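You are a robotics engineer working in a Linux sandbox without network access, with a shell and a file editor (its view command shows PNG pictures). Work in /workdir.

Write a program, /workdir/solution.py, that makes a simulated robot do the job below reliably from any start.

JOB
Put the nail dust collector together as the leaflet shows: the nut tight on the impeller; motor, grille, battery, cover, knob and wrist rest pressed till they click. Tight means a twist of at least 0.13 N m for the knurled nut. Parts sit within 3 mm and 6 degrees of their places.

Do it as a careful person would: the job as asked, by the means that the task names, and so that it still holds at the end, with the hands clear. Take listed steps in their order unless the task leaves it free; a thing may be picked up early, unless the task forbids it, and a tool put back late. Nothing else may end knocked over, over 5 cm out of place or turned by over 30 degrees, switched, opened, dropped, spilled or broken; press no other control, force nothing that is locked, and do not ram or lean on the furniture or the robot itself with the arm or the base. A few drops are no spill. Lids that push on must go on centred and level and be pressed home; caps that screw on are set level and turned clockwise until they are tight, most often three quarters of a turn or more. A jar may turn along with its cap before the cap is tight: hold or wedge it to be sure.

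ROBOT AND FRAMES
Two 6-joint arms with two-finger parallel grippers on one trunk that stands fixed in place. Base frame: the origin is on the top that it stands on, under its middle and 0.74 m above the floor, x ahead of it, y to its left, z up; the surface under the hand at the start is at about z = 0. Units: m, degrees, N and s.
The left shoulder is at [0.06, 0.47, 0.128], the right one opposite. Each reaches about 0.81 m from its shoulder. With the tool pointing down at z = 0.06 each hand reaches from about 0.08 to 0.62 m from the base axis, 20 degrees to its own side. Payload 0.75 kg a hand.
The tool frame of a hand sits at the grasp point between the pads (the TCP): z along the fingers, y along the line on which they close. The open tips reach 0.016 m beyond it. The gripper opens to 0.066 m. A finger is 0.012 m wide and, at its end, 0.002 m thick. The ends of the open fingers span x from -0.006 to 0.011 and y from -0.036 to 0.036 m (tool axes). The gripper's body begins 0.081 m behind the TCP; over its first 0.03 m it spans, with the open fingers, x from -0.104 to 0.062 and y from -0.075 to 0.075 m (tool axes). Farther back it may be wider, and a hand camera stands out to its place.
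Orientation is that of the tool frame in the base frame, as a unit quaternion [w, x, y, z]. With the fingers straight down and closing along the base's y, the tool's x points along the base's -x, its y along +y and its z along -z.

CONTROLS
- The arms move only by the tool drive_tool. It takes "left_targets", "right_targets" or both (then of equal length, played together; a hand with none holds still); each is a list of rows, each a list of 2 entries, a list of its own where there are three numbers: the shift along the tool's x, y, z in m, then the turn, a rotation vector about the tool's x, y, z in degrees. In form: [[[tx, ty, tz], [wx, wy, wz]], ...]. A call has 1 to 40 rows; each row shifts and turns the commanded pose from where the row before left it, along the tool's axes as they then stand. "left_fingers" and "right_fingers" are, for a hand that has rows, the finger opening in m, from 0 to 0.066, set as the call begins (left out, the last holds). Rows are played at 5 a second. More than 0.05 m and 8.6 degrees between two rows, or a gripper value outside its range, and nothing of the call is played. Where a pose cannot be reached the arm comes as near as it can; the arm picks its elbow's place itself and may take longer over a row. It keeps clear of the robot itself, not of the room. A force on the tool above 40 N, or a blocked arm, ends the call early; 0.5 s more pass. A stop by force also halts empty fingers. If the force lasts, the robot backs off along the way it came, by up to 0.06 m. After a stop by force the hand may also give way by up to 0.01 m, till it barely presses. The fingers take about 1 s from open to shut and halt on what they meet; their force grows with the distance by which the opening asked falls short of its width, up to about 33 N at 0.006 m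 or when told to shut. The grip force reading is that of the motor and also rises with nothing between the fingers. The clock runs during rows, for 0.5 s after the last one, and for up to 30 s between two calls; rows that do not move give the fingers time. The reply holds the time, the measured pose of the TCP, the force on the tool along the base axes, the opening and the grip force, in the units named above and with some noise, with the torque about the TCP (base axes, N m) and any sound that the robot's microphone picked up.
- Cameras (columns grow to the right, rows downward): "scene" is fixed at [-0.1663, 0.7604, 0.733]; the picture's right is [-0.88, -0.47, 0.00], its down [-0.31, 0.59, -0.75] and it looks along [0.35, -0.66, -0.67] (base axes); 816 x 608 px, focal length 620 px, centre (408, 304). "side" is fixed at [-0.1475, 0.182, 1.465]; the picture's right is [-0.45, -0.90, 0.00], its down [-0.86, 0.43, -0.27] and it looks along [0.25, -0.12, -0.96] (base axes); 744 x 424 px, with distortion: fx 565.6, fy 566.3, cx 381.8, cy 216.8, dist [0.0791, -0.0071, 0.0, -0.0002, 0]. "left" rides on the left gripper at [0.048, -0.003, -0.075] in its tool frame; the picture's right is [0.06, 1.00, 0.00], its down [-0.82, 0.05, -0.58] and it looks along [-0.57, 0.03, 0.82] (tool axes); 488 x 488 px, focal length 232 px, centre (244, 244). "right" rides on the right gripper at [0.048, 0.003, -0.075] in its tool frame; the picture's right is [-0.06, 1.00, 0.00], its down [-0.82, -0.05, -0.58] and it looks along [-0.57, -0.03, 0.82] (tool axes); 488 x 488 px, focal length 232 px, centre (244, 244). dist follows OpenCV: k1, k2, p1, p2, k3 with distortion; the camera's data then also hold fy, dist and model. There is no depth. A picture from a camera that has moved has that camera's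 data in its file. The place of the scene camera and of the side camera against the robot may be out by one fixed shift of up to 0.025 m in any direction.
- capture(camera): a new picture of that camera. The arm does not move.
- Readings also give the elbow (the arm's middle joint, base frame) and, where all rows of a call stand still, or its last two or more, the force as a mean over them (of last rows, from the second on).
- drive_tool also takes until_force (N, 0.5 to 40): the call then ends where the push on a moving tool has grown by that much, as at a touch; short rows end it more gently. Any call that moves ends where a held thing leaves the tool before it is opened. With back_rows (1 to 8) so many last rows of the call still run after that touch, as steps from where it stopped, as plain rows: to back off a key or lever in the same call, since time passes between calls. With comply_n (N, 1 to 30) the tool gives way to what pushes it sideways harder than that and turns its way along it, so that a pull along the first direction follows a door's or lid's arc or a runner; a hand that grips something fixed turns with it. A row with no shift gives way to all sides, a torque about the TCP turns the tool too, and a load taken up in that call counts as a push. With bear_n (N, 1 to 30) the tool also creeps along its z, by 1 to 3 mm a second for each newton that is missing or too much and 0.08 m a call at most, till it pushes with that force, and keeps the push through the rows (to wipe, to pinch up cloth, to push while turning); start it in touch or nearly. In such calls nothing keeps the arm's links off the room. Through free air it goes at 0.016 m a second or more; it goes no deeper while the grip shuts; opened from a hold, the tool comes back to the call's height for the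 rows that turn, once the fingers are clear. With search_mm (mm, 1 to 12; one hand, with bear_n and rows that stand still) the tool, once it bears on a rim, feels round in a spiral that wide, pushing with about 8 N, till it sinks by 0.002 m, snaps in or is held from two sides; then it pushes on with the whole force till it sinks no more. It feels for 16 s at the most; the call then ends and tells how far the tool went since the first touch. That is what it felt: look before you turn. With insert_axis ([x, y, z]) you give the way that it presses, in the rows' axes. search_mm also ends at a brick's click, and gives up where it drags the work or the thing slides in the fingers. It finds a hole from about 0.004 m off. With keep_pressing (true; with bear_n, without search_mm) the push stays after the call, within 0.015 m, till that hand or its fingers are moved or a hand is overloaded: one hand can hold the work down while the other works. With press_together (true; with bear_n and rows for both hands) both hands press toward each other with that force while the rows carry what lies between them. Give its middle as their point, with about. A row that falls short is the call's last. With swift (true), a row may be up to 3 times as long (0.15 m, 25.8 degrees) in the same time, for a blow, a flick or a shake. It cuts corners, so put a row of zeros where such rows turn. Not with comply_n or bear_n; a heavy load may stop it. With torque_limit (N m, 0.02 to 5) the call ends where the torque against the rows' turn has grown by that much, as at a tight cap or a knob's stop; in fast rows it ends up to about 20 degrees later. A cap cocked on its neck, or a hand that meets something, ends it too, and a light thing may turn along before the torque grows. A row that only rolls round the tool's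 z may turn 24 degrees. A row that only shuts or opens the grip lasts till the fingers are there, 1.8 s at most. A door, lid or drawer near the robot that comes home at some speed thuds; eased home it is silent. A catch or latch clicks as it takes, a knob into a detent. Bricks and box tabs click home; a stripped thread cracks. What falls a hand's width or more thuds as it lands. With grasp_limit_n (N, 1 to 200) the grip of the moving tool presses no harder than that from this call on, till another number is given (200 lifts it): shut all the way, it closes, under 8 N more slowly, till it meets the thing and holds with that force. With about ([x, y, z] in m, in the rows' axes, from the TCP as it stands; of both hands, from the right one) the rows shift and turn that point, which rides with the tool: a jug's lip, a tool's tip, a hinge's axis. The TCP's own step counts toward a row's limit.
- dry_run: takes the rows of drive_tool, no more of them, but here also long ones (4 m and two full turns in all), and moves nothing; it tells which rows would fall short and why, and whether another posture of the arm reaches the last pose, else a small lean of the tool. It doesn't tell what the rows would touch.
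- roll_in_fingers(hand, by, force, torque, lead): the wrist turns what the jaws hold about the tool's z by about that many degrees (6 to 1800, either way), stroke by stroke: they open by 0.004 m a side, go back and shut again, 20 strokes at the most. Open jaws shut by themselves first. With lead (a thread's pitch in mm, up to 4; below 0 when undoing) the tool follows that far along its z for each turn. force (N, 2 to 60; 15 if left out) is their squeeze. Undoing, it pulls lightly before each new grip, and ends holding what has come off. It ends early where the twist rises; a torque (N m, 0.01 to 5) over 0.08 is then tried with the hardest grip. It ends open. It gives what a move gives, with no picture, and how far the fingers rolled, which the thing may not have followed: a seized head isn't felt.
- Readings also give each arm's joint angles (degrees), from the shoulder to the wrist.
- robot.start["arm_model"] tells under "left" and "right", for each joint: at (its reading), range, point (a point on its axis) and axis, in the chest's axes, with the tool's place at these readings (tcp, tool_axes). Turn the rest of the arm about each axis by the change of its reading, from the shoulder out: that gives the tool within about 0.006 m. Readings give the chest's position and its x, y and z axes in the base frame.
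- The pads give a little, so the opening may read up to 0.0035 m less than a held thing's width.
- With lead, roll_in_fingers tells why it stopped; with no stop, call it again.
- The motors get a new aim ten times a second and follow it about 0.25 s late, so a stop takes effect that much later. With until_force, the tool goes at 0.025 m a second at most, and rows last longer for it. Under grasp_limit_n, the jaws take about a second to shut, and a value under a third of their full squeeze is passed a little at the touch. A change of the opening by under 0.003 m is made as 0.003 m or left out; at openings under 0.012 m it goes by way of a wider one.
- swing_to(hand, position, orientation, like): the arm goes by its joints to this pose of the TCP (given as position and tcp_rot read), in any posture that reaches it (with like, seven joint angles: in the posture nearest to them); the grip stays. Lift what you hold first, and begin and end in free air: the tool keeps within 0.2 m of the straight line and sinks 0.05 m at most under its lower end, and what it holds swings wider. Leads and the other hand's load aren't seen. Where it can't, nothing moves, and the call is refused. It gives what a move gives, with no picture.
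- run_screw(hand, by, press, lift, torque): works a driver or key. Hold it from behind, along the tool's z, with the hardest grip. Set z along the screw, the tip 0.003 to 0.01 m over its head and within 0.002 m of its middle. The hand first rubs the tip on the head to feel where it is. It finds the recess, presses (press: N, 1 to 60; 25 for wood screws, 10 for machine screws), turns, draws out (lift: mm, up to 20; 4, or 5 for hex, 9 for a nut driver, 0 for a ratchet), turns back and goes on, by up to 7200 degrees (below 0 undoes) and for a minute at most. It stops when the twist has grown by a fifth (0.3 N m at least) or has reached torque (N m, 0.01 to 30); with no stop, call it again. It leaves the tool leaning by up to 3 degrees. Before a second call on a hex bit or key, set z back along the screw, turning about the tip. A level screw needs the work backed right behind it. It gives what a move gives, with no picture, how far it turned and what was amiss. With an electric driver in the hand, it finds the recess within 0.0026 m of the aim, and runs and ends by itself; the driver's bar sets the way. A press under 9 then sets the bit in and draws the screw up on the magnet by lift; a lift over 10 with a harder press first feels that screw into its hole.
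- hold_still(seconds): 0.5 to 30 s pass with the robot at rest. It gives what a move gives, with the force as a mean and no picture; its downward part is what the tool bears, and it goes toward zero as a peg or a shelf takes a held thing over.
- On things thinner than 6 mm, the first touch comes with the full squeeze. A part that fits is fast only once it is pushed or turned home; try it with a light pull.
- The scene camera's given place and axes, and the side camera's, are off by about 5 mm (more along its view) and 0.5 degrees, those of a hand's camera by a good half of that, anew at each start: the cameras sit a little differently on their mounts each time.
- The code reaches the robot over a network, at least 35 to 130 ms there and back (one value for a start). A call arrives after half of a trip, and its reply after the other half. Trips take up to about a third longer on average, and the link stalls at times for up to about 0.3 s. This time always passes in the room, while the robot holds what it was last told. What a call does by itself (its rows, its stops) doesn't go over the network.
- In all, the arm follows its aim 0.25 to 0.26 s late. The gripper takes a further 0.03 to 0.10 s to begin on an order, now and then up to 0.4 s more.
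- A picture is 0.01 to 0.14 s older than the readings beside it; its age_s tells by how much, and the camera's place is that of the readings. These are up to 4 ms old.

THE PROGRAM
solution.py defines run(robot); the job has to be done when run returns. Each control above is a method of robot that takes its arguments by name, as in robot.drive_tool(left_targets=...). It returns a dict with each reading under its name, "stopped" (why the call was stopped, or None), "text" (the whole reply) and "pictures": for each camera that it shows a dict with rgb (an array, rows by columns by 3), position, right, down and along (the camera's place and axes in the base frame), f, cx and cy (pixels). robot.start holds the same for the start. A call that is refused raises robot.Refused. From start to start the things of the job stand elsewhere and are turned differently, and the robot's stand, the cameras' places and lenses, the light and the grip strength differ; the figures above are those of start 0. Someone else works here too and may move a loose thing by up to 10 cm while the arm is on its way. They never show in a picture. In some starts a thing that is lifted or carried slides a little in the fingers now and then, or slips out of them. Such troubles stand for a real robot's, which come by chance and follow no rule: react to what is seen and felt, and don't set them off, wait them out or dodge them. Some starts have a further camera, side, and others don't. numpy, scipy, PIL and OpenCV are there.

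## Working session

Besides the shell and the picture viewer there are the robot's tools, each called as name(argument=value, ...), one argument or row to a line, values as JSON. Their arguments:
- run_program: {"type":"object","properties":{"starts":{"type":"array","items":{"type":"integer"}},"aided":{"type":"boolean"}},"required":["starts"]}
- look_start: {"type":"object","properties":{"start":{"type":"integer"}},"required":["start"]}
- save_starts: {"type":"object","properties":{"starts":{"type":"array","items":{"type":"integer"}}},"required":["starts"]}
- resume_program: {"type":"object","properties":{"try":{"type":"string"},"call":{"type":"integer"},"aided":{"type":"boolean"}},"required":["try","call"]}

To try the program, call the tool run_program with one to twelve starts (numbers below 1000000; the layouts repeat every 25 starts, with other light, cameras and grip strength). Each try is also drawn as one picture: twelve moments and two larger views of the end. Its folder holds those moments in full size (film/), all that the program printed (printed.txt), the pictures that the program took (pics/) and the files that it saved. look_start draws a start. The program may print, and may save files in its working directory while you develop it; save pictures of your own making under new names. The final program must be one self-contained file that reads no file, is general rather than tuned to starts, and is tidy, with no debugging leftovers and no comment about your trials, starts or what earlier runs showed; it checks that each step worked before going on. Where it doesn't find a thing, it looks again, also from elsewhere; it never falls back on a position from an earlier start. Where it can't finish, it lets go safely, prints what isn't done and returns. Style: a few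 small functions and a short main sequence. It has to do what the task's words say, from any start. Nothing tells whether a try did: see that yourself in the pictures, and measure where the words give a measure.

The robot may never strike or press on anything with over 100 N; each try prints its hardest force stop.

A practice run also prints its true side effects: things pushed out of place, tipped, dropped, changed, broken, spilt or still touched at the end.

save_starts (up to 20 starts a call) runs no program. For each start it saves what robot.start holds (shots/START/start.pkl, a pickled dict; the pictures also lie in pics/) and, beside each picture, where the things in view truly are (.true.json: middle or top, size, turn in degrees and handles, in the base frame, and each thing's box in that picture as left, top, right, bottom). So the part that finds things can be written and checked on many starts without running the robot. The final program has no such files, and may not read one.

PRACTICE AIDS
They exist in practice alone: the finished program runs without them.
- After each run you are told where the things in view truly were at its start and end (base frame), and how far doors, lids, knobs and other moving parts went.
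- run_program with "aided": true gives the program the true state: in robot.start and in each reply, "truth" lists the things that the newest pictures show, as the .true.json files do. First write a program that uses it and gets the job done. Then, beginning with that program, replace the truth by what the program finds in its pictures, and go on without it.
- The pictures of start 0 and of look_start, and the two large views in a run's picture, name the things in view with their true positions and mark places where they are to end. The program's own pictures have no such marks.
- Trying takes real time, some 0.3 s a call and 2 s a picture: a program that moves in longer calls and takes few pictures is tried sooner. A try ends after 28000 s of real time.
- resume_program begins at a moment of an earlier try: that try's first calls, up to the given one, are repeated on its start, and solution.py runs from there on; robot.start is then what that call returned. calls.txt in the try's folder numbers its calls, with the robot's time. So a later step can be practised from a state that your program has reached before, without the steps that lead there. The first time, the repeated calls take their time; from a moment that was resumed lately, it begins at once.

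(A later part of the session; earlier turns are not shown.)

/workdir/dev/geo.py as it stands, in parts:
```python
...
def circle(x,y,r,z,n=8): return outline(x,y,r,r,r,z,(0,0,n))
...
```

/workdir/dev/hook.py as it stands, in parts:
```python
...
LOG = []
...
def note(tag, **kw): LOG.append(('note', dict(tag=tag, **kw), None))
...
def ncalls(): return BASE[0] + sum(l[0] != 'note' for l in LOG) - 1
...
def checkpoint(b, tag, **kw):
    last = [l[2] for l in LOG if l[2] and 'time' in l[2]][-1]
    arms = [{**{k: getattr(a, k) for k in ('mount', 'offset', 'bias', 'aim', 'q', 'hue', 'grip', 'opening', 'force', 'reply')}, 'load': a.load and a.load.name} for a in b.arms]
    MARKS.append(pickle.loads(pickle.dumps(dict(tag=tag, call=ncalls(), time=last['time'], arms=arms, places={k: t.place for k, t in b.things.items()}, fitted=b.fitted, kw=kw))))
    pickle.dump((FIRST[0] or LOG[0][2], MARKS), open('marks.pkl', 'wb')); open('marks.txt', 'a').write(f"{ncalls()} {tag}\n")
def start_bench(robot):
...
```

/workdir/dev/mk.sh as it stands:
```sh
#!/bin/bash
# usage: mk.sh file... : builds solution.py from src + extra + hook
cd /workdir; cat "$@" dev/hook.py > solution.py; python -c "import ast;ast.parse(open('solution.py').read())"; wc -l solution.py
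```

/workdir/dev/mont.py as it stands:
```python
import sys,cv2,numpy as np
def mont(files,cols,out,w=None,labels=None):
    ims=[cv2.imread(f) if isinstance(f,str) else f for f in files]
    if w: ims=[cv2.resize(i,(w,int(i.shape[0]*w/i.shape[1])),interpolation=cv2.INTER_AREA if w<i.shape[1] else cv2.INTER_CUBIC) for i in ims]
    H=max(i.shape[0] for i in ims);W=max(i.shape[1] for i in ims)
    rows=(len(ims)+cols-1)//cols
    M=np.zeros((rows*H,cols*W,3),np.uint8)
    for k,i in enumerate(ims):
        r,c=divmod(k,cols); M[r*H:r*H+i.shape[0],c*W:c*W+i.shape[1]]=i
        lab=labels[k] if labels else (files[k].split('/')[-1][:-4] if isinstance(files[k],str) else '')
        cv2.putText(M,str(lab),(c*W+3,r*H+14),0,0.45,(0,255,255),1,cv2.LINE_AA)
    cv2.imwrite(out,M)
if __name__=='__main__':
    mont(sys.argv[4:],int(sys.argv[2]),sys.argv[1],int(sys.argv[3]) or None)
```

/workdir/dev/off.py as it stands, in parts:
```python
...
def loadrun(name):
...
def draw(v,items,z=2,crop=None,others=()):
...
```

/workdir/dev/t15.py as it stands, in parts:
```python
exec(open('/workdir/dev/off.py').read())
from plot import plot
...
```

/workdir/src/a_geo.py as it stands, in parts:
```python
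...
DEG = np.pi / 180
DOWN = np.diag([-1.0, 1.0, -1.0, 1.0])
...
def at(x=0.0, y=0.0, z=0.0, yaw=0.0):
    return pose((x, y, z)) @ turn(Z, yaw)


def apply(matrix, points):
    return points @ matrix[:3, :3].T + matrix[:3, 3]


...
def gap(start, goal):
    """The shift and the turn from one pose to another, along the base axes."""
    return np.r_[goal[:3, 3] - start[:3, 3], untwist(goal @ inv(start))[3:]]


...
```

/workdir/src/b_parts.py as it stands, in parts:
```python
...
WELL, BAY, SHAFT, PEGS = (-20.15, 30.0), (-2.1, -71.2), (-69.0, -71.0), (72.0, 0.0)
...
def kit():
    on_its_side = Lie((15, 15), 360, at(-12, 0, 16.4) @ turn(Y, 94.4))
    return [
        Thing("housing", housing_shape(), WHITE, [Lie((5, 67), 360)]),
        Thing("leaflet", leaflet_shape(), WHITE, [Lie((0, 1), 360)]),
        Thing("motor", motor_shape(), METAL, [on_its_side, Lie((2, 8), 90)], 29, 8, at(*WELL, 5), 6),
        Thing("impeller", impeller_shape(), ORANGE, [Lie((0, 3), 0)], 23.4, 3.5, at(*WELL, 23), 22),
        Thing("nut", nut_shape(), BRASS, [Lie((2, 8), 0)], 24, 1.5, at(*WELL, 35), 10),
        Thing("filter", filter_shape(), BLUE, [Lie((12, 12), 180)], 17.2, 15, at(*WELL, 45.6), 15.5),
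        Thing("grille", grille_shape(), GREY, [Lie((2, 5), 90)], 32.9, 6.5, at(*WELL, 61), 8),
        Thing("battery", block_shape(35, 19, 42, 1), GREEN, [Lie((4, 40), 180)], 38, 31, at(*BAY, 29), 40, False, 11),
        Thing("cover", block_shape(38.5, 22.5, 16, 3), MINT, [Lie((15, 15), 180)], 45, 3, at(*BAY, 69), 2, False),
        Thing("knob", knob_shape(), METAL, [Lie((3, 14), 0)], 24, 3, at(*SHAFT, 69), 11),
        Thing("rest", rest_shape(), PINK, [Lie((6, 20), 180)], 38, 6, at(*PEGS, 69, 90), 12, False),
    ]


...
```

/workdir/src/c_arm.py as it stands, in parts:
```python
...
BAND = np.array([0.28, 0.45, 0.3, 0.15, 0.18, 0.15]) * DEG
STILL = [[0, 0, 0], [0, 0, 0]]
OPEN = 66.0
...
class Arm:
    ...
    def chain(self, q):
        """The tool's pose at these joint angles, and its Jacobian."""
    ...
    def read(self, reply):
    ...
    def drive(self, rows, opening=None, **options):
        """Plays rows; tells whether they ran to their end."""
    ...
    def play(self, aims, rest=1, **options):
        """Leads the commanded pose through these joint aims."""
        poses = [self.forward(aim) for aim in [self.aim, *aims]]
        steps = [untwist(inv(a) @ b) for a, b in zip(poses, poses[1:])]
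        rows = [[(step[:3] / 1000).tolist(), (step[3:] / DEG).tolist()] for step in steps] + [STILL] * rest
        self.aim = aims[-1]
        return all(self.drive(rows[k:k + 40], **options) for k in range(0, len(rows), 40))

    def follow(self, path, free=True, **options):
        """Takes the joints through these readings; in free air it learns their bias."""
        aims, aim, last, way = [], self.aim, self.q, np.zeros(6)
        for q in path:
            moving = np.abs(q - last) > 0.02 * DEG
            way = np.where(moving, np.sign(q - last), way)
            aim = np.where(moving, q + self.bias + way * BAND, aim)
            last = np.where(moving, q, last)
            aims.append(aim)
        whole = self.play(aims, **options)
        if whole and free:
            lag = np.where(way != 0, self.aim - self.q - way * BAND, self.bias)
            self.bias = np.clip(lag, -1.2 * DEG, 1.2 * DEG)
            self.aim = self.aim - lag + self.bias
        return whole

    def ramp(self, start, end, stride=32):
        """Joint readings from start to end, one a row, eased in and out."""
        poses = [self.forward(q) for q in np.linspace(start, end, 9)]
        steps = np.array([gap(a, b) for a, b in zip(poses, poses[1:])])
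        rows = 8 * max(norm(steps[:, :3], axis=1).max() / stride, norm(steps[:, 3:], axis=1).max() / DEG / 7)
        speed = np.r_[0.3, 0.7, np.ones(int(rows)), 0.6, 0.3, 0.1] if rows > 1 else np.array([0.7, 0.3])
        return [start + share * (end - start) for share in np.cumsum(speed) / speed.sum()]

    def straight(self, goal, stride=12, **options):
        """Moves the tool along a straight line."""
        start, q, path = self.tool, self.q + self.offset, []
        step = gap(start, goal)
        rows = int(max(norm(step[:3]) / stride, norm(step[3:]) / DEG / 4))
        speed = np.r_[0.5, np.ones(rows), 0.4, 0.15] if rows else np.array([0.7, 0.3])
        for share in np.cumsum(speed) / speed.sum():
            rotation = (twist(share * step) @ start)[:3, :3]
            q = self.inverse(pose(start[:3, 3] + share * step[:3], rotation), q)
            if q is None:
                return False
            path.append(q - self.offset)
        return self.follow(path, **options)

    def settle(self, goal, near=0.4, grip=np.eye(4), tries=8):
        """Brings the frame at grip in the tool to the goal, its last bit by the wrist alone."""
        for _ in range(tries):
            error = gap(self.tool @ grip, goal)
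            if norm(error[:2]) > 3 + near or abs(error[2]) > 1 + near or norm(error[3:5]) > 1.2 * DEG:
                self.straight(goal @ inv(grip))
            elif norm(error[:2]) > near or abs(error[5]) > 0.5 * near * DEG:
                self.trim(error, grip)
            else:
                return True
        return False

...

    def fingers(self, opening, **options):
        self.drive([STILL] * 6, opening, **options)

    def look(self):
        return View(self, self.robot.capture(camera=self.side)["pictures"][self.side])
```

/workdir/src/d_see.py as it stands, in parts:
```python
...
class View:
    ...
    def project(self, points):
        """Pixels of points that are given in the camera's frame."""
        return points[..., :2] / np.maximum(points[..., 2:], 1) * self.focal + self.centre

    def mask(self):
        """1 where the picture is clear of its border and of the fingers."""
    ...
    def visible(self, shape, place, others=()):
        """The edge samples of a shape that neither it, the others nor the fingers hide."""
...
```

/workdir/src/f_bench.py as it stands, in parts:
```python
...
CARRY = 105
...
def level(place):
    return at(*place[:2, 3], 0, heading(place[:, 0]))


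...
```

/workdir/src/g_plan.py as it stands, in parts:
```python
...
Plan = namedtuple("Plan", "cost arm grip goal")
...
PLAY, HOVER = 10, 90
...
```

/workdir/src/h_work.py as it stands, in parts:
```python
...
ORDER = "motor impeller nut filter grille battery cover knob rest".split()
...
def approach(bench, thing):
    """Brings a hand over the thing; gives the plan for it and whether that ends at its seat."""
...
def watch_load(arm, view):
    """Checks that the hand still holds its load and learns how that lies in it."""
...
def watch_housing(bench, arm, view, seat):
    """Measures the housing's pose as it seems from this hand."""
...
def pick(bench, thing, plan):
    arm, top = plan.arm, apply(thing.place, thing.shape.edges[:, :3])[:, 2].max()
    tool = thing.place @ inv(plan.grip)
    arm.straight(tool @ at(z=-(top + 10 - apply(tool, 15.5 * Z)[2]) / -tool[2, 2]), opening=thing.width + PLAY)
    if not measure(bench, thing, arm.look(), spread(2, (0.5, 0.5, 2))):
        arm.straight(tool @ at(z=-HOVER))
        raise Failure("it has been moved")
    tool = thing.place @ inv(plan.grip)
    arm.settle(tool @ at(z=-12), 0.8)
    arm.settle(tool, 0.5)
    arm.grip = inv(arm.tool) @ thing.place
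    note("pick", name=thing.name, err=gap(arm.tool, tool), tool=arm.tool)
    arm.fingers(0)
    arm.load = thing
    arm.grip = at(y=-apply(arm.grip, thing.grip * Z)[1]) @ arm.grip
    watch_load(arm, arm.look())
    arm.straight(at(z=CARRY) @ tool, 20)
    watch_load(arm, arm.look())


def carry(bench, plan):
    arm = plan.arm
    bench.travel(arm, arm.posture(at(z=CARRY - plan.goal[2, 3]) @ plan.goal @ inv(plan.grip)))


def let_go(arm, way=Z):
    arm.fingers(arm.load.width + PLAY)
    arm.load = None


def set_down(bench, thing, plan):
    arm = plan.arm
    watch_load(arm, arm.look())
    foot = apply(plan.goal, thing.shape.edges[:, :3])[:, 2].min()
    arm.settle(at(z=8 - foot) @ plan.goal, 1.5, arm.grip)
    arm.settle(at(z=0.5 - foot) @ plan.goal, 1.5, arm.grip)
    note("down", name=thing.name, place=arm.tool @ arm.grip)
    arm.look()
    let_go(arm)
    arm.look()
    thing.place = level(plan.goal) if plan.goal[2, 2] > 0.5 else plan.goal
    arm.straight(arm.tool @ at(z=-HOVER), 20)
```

View /workdir/dev/m.png

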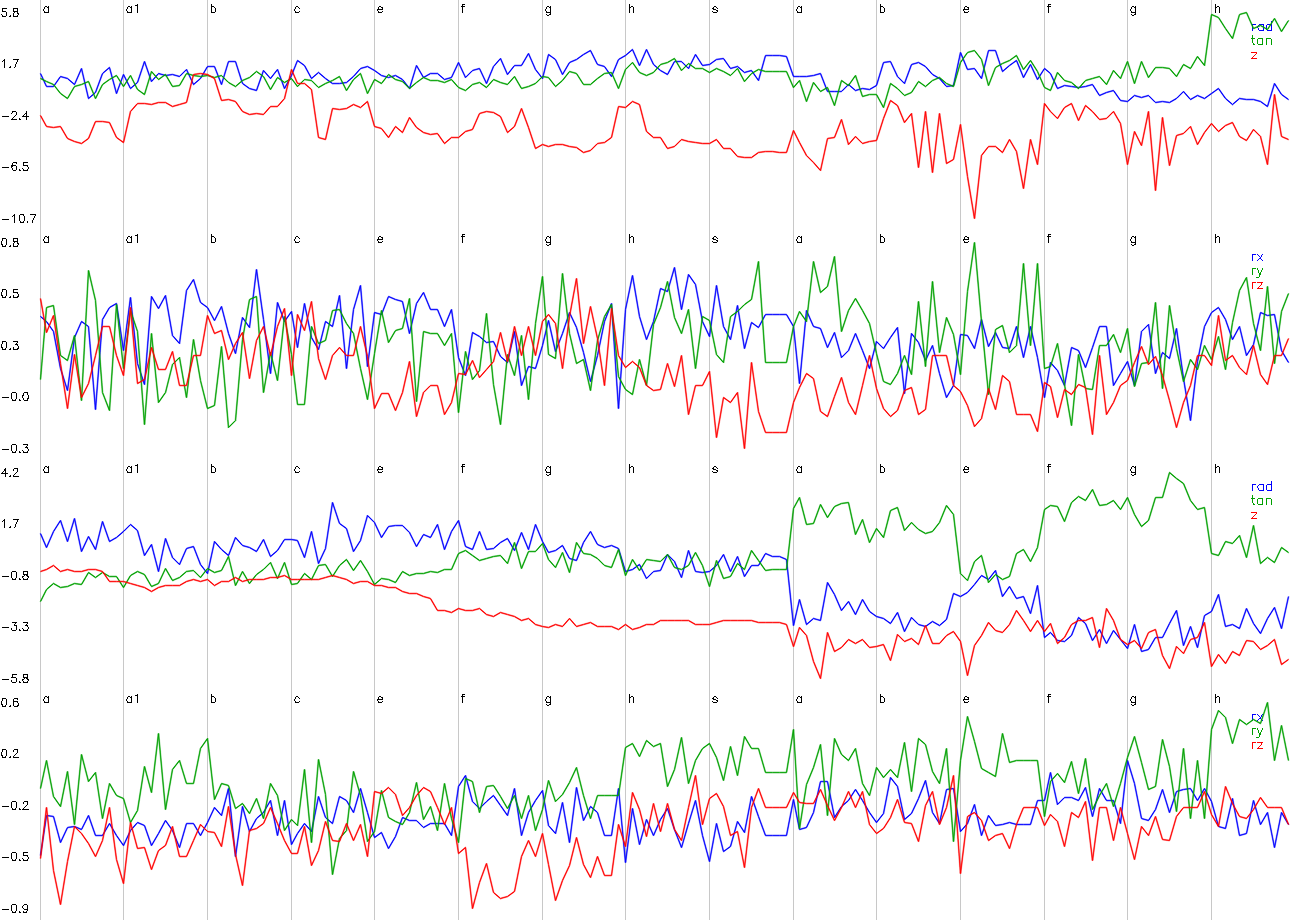

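```bash
cd /workdir; python - <<'E'
s=open('src/c_arm.py').read()
a=s.index('    def follow(');b=s.index('    def ramp(')
s=s[:a]+'''    def follow(self, path, learn=1.0, **options):
        """Takes the joints through these readings and learns so much of their bias from it."""
        aims, aim, last, way = [], self.q + self.bias, self.q, np.zeros(6)
        for q in path:
            moving = np.abs(q - last) > 0.01 * DEG
            way = np.where(moving, np.sign(q - last), way)
            aim = np.where(moving, q + self.bias + way * BAND, aim)
            last = np.where(moving, q, last)
            aims.append(aim)
        whole = self.play(aims, **options)
        if whole:
            swept = np.ptp([self.q, *path], axis=0) > 1.5 * BAND
            bias = self.bias + learn * swept * (path[-1] - self.q)
            self.bias = np.clip(bias, -1.2 * DEG, 1.2 * DEG)
            self.aim = self.aim + self.bias - bias
        return whole

'''+s[b:]
a=s.index('    def settle(');b=s.index('    def fingers(')
s=s[:a]+'''    def settle(self, goal, near=0.5, grip=np.eye(4), tries=12):
        """Brings the frame at grip in the tool to the goal, its last bit by the wrist alone."""
        for _ in range(tries):
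            error = gap(self.tool @ grip, goal)
            tool, jacobian = self.chain(self.q + self.offset)
            jacobian[:3] += np.cross(jacobian[3:].T, tool[:3, :3] @ grip[:3, 3]).T
            if norm(error[:3]) > 12 or norm(error[3:]) > 4 * DEG:
                self.straight(goal @ inv(grip))
            elif norm(error[:2]) > 2 + near or abs(error[2]) > 1.5 + near or norm(error[3:5]) > (0.6 + near / 2) * DEG:
                self.nudge(np.linalg.solve(jacobian, error))
            elif norm(error[:2]) > near or abs(error[5]) > 0.7 * near * DEG:
                step = np.linalg.solve(jacobian[[0, 1, 5], 3:], error[[0, 1, 5]])
                self.nudge(np.r_[0, 0, 0, step * (np.abs(step) > 0.14 * near * DEG)])
            else:
                return True
        return False

    def nudge(self, step):
        """A step so small that the joints would stick: they take a run-up from above."""
        self.follow([self.q + step + share * RUN_UP * (step != 0) for share in (1, 0.75, 0.5, 0.3, 0.15, 0.05, 0)], 0.6)

'''+s[b:]
s=s.replace("STILL = [[","RUN_UP = np.array([0.9, -1.8, -1.6, 1.4, 1.4, 1.4]) * DEG\nSTILL = [[")
s=s.replace("speed = np.r_[0.5, np.ones(rows), 0.4, 0.15] if rows else np.array([0.7, 0.3])","speed = np.r_[0.5, np.ones(rows), 0.6, 0.35, 0.2, 0.1]")
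s=s.replace("""            swept = np.ptp([self.q, *path], axis=0) > 1.5 * BAND
""","")
s=s.replace("""        whole = self.play(aims, **options)
        if whole:""","""        swept = np.ptp([self.q, *path], axis=0) > 2.5 * BAND
        whole = self.play(aims, **options)
        if whole:""")
open('src/c_arm.py','w').write(s)
s=open('src/h_work.py').read()
s=s.replace('''    arm.settle(tool @ at(z=-12), 0.8)
    arm.settle(tool, 0.5)
''','''    arm.settle(tool @ at(z=-back), 1.0)
    arm.straight(tool, 8)
''')
s=s.replace('''    arm.straight(tool @ at(z=-(top + 10 - apply(tool, 15.5 * Z)[2]) / -tool[2, 2]), opening=thing.width + PLAY)
''','''    back = (top + 9 - apply(tool, 15.5 * Z)[2]) / -tool[2, 2]
    arm.straight(tool @ at(z=-back), opening=thing.width + PLAY)
''')
s=s.replace('''    arm.settle(at(z=8 - foot) @ plan.goal, 1.5, arm.grip)
    arm.settle(at(z=0.5 - foot) @ plan.goal, 1.5, arm.grip)
''','''    arm.straight(at(z=20 - foot) @ plan.goal @ inv(arm.grip), 20)
    arm.straight(at(z=-1 - foot) @ plan.goal @ inv(arm.grip), 8, learn=0)
''')
open('src/h_work.py','w').write(s)
s=open('src/b_parts.py').read()
s=s.replace('29, 8, at(*WELL, 5)','29, 9, at(*WELL, 5)').replace('23.4, 3.5,','23.4, 4.5,').replace('24, 1.5,','24, 2,').replace('17.2, 15,','17.2, 16,').replace('32.9, 6.5,','32.9, 8,').replace('45, 3, at','45, 4, at').replace('24, 3, at','24, 4, at')
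open('src/b_parts.py','w').write(s)
E
cat > dev/x5.py <<'E'
def say(tag, arm, goal):
    e = gap(arm.tool @ arm.grip, goal); r = arm.reply
    extra = [l for l in r['text'].split('\n') if not l.startswith(('time', 'left', 'right', 'chest', 'stops so')) and l]
    print(tag, f"t={r['time']:.0f}", e[:3].round(1), (e[3:] / DEG).round(1), 'F', arm.force, f'o={arm.opening:.1f}', *extra)
def down(arm): return (arm.tool[:3, :3].T @ -Z).tolist()
def insert(bench, thing, plan, seat=None):
    arm = plan.arm
    def watch():
        view = arm.look(); watch_load(arm, view)
        try: watch_housing(bench, arm, view, seat)
        except Failure: print('no housing')
    if seat is None:
        seat = inv(level(bench.housing.place)) @ plan.goal
        watch()
        for h in (thing.entry - thing.proud + 10, thing.entry - thing.proud + 4):
            n = ncalls(); arm.settle(bench.housing.place @ seat @ at(z=h), 0.5, arm.grip); say(f'settled {ncalls()-n}', arm, bench.housing.place @ seat @ at(z=h)); watch()
            say('seen', arm, bench.housing.place @ seat @ at(z=h))
        arm.settle(at(1.2, 1.2) @ bench.housing.place @ seat @ at(z=h), 0.5, arm.grip)
        checkpoint(bench, 'over ' + thing.name, seat=seat)
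    goal = bench.housing.place @ seat
    say('start', arm, goal)
    F = 28 if thing.name in 'motor grille cover knob rest' else 6
    aim = arm.aim.copy()
    arm.drive([STILL] * 10, bear_n=F, search_mm=4, insert_axis=down(arm)); say('search', arm, goal)
    arm.drive([STILL] * 3); say('still', arm, goal)
    arm.aim = arm.q + arm.bias
    arm.look(); note('pressed', name=thing.name)
    checkpoint(bench, 'in ' + thing.name, seat=seat)
    if thing.name == 'nut':
        for k in range(3):
            arm.read(arm.robot.roll_in_fingers(hand=arm.side, by=720, force=15, torque=0.2, lead=1.0)); say('roll', arm, goal)
            if arm.reply['stopped']: break
        arm.aim = arm.q + arm.bias
    let_go(arm); arm.look(); note('released', name=thing.name)
    g = at(z=30) @ arm.tool; arm.straight(g); print('retreat err', gap(arm.tool, g)[:3]); arm.straight(at(z=CARRY + 25 - arm.tool[2, 3]) @ arm.tool, 20)
    if thing.name == 'battery':
        arm.fingers(0); arm.grip = at(2.5, 0, 15.5 + 42) @ DOWN; g = bench.housing.place @ thing.seat
        if g[:3, 0] @ (arm.tool @ arm.grip)[:3, 0] < 0: g = g @ at(yaw=180)
        arm.settle(g @ at(z=16), 1.5, arm.grip)
        arm.drive([STILL] * 15, bear_n=28, insert_axis=down(arm)); say('push', arm, g); arm.aim = arm.q + arm.bias
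        arm.straight(at(z=80) @ arm.tool)
    bench.fitted[thing.name] = seat @ at(z=-thing.proud)
    arm.fingers(OPEN); view = arm.look(); note('after', name=thing.name)
    for t in LOG[-2][2].get('truth', []):
        if thing.name in t['name'].split()[-1].replace('pack', 'battery') or 'housing' in t['name']: print('  TRUE', t['name'], t['centre'], t['yaw'], t['tilt'], t['foot_top_z'])
def run(robot):
    bench = start_bench(robot)
    for arm in bench.arms:
        if arm.load: insert(bench, arm.load, Plan(0, arm, None, None), bench.kw['seat'])
    for name in ORDER:
        thing = bench.things[name]
        while name not in bench.fitted:
            checkpoint(bench, name)
            plan, last = approach(bench, thing); print(name, plan.arm.side, round(plan.cost, 1), last)
            pick(bench, thing, plan); carry(bench, plan)
            (insert if last else set_down)(bench, thing, plan)
E
cat > dev/rs.sh <<'E'
#!/bin/bash
echo "$1 $2" > /workdir/dev/resume.txt
E
chmod +x dev/rs.sh; dev/rs.sh 009_start0 77; dev/mk.sh src/[a-h]*.py dev/x5.py
```

```text
1201 solution.py
```

resume_program(
  try="009_start0",
  call=77,
  aided=true,
)

```text
start 0: the program ran to its end; ended at 1006 s after 274 calls; force stops 0; side effects: none; picture: runs/012_start0/film.png
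truly, at the start (base frame, m): fan impeller middle [0.333, 0.19, 0.006], turned -176.0 degrees; pleated filter middle [0.137, 0.173, 0.013], turned -84.0 degrees; fan motor middle [0.18, -0.3, 0.015], turned -82.0 degrees; knurled nut middle [0.128, -0.285, 0.005], turned -142.0 degrees; intake grille middle [0.265, 0.444, 0.009], turned 43.0 degrees; battery pack middle [0.273, -0.235, 0.021], turned 82.0 degrees; battery cover middle [0.222, -0.394, 0.008], turned -48.0 degrees; fan knob middle [0.059, -0.129, 0.008], turned 172.0 degrees; wrist rest middle [0.368, -0.378, 0.013], turned -95.0 degrees; dust collector housing middle [0.26, -0.05, 0.041], turned -90.0 degrees; dust collector leaflet middle [0.591, -0.064, 0.133], turned -93.0 degrees
truly, at the end (base frame, m): fan impeller middle [0.239, -0.017, 0.033], turned -86.0 degrees; pleated filter middle [0.238, -0.017, 0.068], turned -90.0 degrees; fan motor middle [0.241, -0.017, 0.029], turned 89.0 degrees; knurled nut middle [0.236, -0.017, 0.048], turned -102.0 degrees; intake grille middle [0.238, -0.016, 0.077], turned 0.0 degrees; battery pack middle [0.257, -0.118, 0.061], turned 90.0 degrees; battery cover middle [0.17, -0.335, 0.008], turned -48.0 degrees; fan knob middle [0.059, -0.129, 0.008], turned 172.0 degrees; wrist rest middle [0.368, -0.378, 0.013], turned -95.0 degrees; dust collector housing middle [0.259, -0.047, 0.041], turned -90.0 degrees
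-0.2] F [-1.   2.4 -1.7] o=16.2
search t=782 [ -1.4  -1.  -12.4] [-0.9  2.4  0.7] F [ 0.  -0.5  2.2] o=16.4 the left tool went since the first touch: [-0.0014, 0.0021, -0.0055] stopped in row 10 (left hand): it sank and bears again, or is held from two sides; the commanded pose is now the measured one
still t=783 [ -1.4  -1.  -12.6] [-0.8  2.3  0.7] F [-0.3 -0.3  1.5] o=16.4
retreat err [ 1.   -1.07  5.11]
  TRUE pleated filter [0.243, -0.02, 0.069] -90.0 7 [0.048, 0.09]
  TRUE dust collector housing [0.26, -0.05, 0.041] -90.0 0 [0.0, 0.081]
grille left 0.3 True
no housing
settled 12 t=847 [-0.9  2.6 -0.9] [ 0.3  0.  -0.2] F [ 0.3 -0.7  1.9] o=33.0
seen t=847 [-1.9  3.9 -1.2] [ 0.7  0.4 -0.2] F [ 0.3 -0.7  1.9] o=33.0
settled 5 t=859 [-0.4  0.2  0.1] [-0.   0.3  0.2] F [-0.8 -1.1  1.9] o=33.0
seen t=859 [-0.4  0.3  0.3] [0.4 0.4 0.3] F [-0.8 -1.1  1.9] o=33.0
start t=861 [ -0.8  -1.2 -13.2] [0.  0.4 0.1] F [-1.9  5.2 -0.2] o=32.8
search t=879 [ 0.5 -0.2 -5.1] [2.6 3.1 0.1] F [  6.2 -17.2   7.3] o=33.0 the left tool went since the first touch: [-0.0034, 0.0027, -0.0025]
still t=880 [ 0.5 -0.3 -5.1] [2.6 3.1 0.1] F [  5.9 -16.1   7.8] o=33.0
retreat err [ 6.37 -9.37 15.12]
  TRUE intake grille [0.238, -0.017, 0.077] 0.0 4 [0.064, 0.091]
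  TRUE dust collector housing [0.259, -0.047, 0.041] -90.0 0 [0.0, 0.081]
battery right 0.4 True
no housing
settled 9 t=934 [ 0.2  0.1 -0.3] [-0.1  0.4  0. ] F [ 1.5  3.9 -1.1] o=37.6
no housing
seen t=934 [ 0.   0.2 -0.2] [-0.2  1.3 -0.3] F [ 1.5  3.9 -1.1] o=37.6
settled 4 t=943 [-0.2 -0.1  0.6] [ 0.1 -0.1 -0. ] F [ 0.5  3.  -1.5] o=37.6
no housing
seen t=943 [-0.2 -0.1  0.6] [ 0. -0. -0.] F [ 0.5  3.  -1.5] o=37.6
start t=957 [ -0.7  -1.2 -31.6] [-0.3  0.2  0.1] F [ 0.1  1.1 -0.8] o=37.6
search t=964 [-0.3 -1.9 -9.2] [-0.5  0.5 -0.3] F [-1.  -1.9 -1.4] o=37.6 the right tool went since the first touch: [-0.0012, -0.0002, -0.0182] stopped in row 10 (right hand): it sank and bears again, or is held from two sides; the commanded pose is now the measured one
still t=966 [-0.3 -1.9 -9.2] [-0.5  0.5 -0.3] F [-0.9 -1.6 -2. ] o=37.6
retreat err [0.32 1.67 3.63]
push t=991 [ 0.  -1.3 -9.9] [-1.1  1.4 -0.7] F [-6.6 -8.3 29.5] o=0.0 heard: snap
  TRUE battery pack [0.257, -0.118, 0.061] 90.0 0 [0.04, 0.082]
  TRUE dust collector housing [0.259, -0.047, 0.041] -90.0 0 [0.0, 0.081]
cover right 0.3 True
  File "solution.py", line 1162, in run
  File "solution.py", line 1072, in pick
<run_path>.Failure: it has been moved
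calls 274 cpu 21
```

```bash
cd /workdir; sed 's/; the commanded pose is now the measured one//; s/stopped in row//' runs/012_start0/printed.txt | cut -c1-260 | head -44; cat runs/012_start0/marks.txt; sed -n '75,80p' runs/012_start0/calls.txt; ls runs/012_start0/pics | head -3
```

```text
motor right 3.7 True
settled 5 t=222 [0.2 0.1 0.8] [-0.3 -0.  -0.2] F [ 0.8  2.3 -0.6] o=28.8
seen t=222 [0.6 0.3 0.5] [ 0.6 -0.1  0.8] F [ 0.8  2.3 -0.6] o=28.8
settled 4 t=231 [0.1 0.1 0.6] [ 0.1  0.2 -0.1] F [0.9 1.7 0. ] o=28.8
seen t=231 [-0.5  0.2  0.6] [ 0.5  0.7 -1.8] F [0.9 1.7 0. ] o=28.8
start t=254 [-1.4 -1.3 -9.1] [-0.2  0.3 -0.1] F [-0.1  2.1 -0.2] o=28.8
search t=263 [-1.2 -1.9  4.9] [-2.1  0.9 -0.7] F [-0.9 -1.3 -1.8] o=28.8 the right tool went since the first touch: [-0.001, -0.0016, -0.0093] heard: snap  10 (right hand): it sank and bears again, or is held from two sides
still t=264 [-1.2 -1.9  4.9] [-2.1  0.9 -0.7] F [-0.1 -1.3 -1.3] o=28.8
retreat err [1.01 2.38 5.43]
  TRUE fan motor [0.24, -0.02, 0.026] 90.0 0 [0.006, 0.046]
  TRUE dust collector housing [0.26, -0.05, 0.041] -90.0 0 [0.0, 0.081]
impeller left 0.4 True
settled 12 t=324 [-0.2  1.5  0.2] [0.2 0.3 0.5] F [ 0.6 -2.2  0. ] o=22.4
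seen t=324 [-0.1  1.8  0.5] [0.  0.4 0.3] F [ 0.6 -2.2  0. ] o=22.4
settled 2 t=329 [0.3 0.2 0.9] [0.3 0.1 0.3] F [-1.8  2.2 -0.6] o=22.4
seen t=329 [0.6 0.6 1. ] [1.8 0.5 0.3] F [-1.8  2.2 -0.6] o=22.4
start t=355 [ -1.5   1.1 -28.1] [ 0.4 -0.3 -0.1] F [-0.7  0.1  0.1] o=22.4
search t=366 [ 1.3  0.7 -0.5] [ 1.5  0.6 -0.1] F [0.3 1.2 3.1] o=22.4 the left tool went since the first touch: [-0.0038, 0.0025, -0.0208] heard: pop  10 (left hand): it sank and bears again, or is held from two sides
still t=368 [ 1.2  0.7 -0.6] [ 1.5  0.6 -0.1] F [-0.7  1.9  0.1] o=22.4
retreat err [ 1.45 -1.97  6.2 ]
  TRUE fan impeller [0.239, -0.02, 0.031] 155.0 0 [0.025, 0.037]
  TRUE dust collector housing [0.26, -0.05, 0.041] -90.0 0 [0.0, 0.081]
nut right 1.6 True
settled 8 t=420 [ 0.3 -0.1  1.1] [-0.2  0.  -0.2] F [-2.5 -5.  -1.4] o=22.4
seen t=420 [-0.2  0.1  1.2] [-0.2  0.  -0.3] F [-2.5 -5.  -1.4] o=22.4
settled 6 t=434 [ 0.2  0.2 -0.8] [ 0.1  0.4 -0. ] F [-2.9 -4.5 -0.4] o=22.4
seen t=434 [ 0.2  0.  -1.1] [-0.   0.4 -0. ] F [-2.9 -4.5 -0.4] o=22.4
start t=443 [ -0.8  -1.1 -12.5] [ 0.3 -0.1 -0.2] F [1.6 5.6 0.2] o=22.4
search t=460 [-0.5 -1.1 -4.7] [-1.3  0.8 -0.5] F [3.3 9.9 7.6] o=22.4 the right tool went since the first touch: [-0.0021, -0.0028, -0.0044]
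still t=462 [-0.6 -0.9 -4.7] [-1.3  0.8 -0.7] F [2.6 9.5 8.4] o=22.4
roll t=525 [ 1.6 -5.6  1.5] [  1.9  -1.1 146.9] F [0.5 3.  0.1] o=65.8 fingers rolled: 190.0 strokes: 4
roll t=601 [ -3.5  -5.1 -15.9] [  0.4  -0.4 146.3] F [-2.3 -4.6  0. ] o=65.6 fingers rolled: 181.0 strokes: 3
roll t=701 [-2.1 -6.7  2.7] [  2.9   0.6 170.1] F [-1.7 -2.4  0.3] o=65.6 fingers rolled: 132.0 strokes: 4
retreat err [0.09 2.14 7.79]
  TRUE knurled nut [0.237, -0.02, 0.048] -103.0 14 [0.04, 0.056]
  TRUE dust collector housing [0.26, -0.05, 0.041] -90.0 0 [0.0, 0.081]
filter left 0.3 True
no housing
settled 4 t=751 [0.1 0.1 1.1] [-0.2 -0.1  0.3] F [-0.3  2.9 -0.6] o=16.2
no housing
seen t=751 [0.  0.1 1.3] [-0.4 -0.1  0.2] F [-0.3  2.9 -0.6] o=16.2
settled 5 t=762 [-0.1 -0.4 -1.2] [ 0.1 -0.2  0.3] F [-2.6  5.3 -1.8] o=16.2
no housing
seen t=762 [ 0.1 -0.3 -1.9] [-0.2 -0.8  0.1] F [-2.6  5.3 -1.8] o=16.2
77 motor
110 over motor
113 in motor
119 impeller
159 over impeller
162 in impeller
168 nut
200 over nut
203 in nut
212 filter
242 over filter
245 in filter
251 grille
285 over grille
288 in grille
294 battery
328 over battery
331 in battery
346 cover
75 184.0 s drive_tool
76 184.0 s capture
77 186.3 s drive_tool
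78 192.9 s drive_tool
79 193.0 s capture
80 195.9 s drive_tool
101_right.json
101_right.png
103_right.json
```

```bash
cd /workdir; cat >> dev/off.py <<'E'
def replay(name):
    """views with notes attached, calibrated arms"""
    L,arms,V=loadrun(name);c=[l[1] for l in L if l[0]=='note' and l[1]['tag'] in('cal','resume')]
    base=0
    if c and c[0]['tag']=='cal':
        for a,o,m in zip(arms.values(),c[0]['o'],c[0]['m']):a.offset=o;a.mount=m
    elif c:
        base=c[0]['mark']['call']
        for a,d in zip(arms.values(),c[0]['mark']['arms']):a.offset=d['offset'];a.mount=d['mount'];a.hue=d['hue']
    it=iter(V);v=None;nm=''
    for n,kw,rep in L[1:]:
        if n=='capture':v=next(it);v.notes={};v.call+=base;v.name=nm
        elif n=='note' and v is not None:
            v.notes[kw['tag']]=kw;nm=v.name=kw.get('name',nm)
    for v in V:v.free=v.mask()
    return L,arms,V
KIT={t.name:t for t in kit()}
def show(v,z=1,crop=None):
    it=[];n=v.notes;lab=f'{v.call} {v.name}'
    if 'measure' in n:it.append((KIT[v.name].shape,n['measure']['place']));lab+=f" m{n['measure']['match']:.2f}"
    if 'load' in n:it.append((KIT[v.name].shape,v.tool@n['load']['grip']));lab+=f" l{n['load']['match']:.2f}"
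    im=draw(v,it,z,crop if 'housing' not in n else None)
    if 'housing' in n:
        S=v.visible(KIT['housing'].shape,n['housing']['place'],it);lab+=f" h{n['housing']['match']:.2f}"
        for p in v.project(apply(inv(v.camera)@n['housing']['place'],S[:,:3])):cv2.circle(im,tuple(np.round(((p+.5)*z-.5)*8).astype(int)),9,(255,0,255),-1,cv2.LINE_AA,3)
    return im,lab+' '+' '.join(k for k in n if k not in('measure','load','housing'))
def sheet(V,cols=4,w=400,out='/workdir/dev/m.png',z=2,crop=None):
    r=[show(v,z,crop) for v in V];mont([x[0] for x in r],cols,out,w,[x[1] for x in r])
E
cat > dev/sh.py <<'E'
exec(open('/workdir/dev/off.py').read())
L,arms,V=replay(sys.argv[1]);lo,hi=int(sys.argv[2]),int(sys.argv[3]);V=[v for v in V if lo<=v.call<=hi]
cols=int(sys.argv[4]) if len(sys.argv)>4 else 4
sheet(V,cols,1500//cols,crop=int(sys.argv[5]) if len(sys.argv)>5 else None);print(len(V))
E
python dev/sh.py 012_start0 160 246
```

```text
21
```

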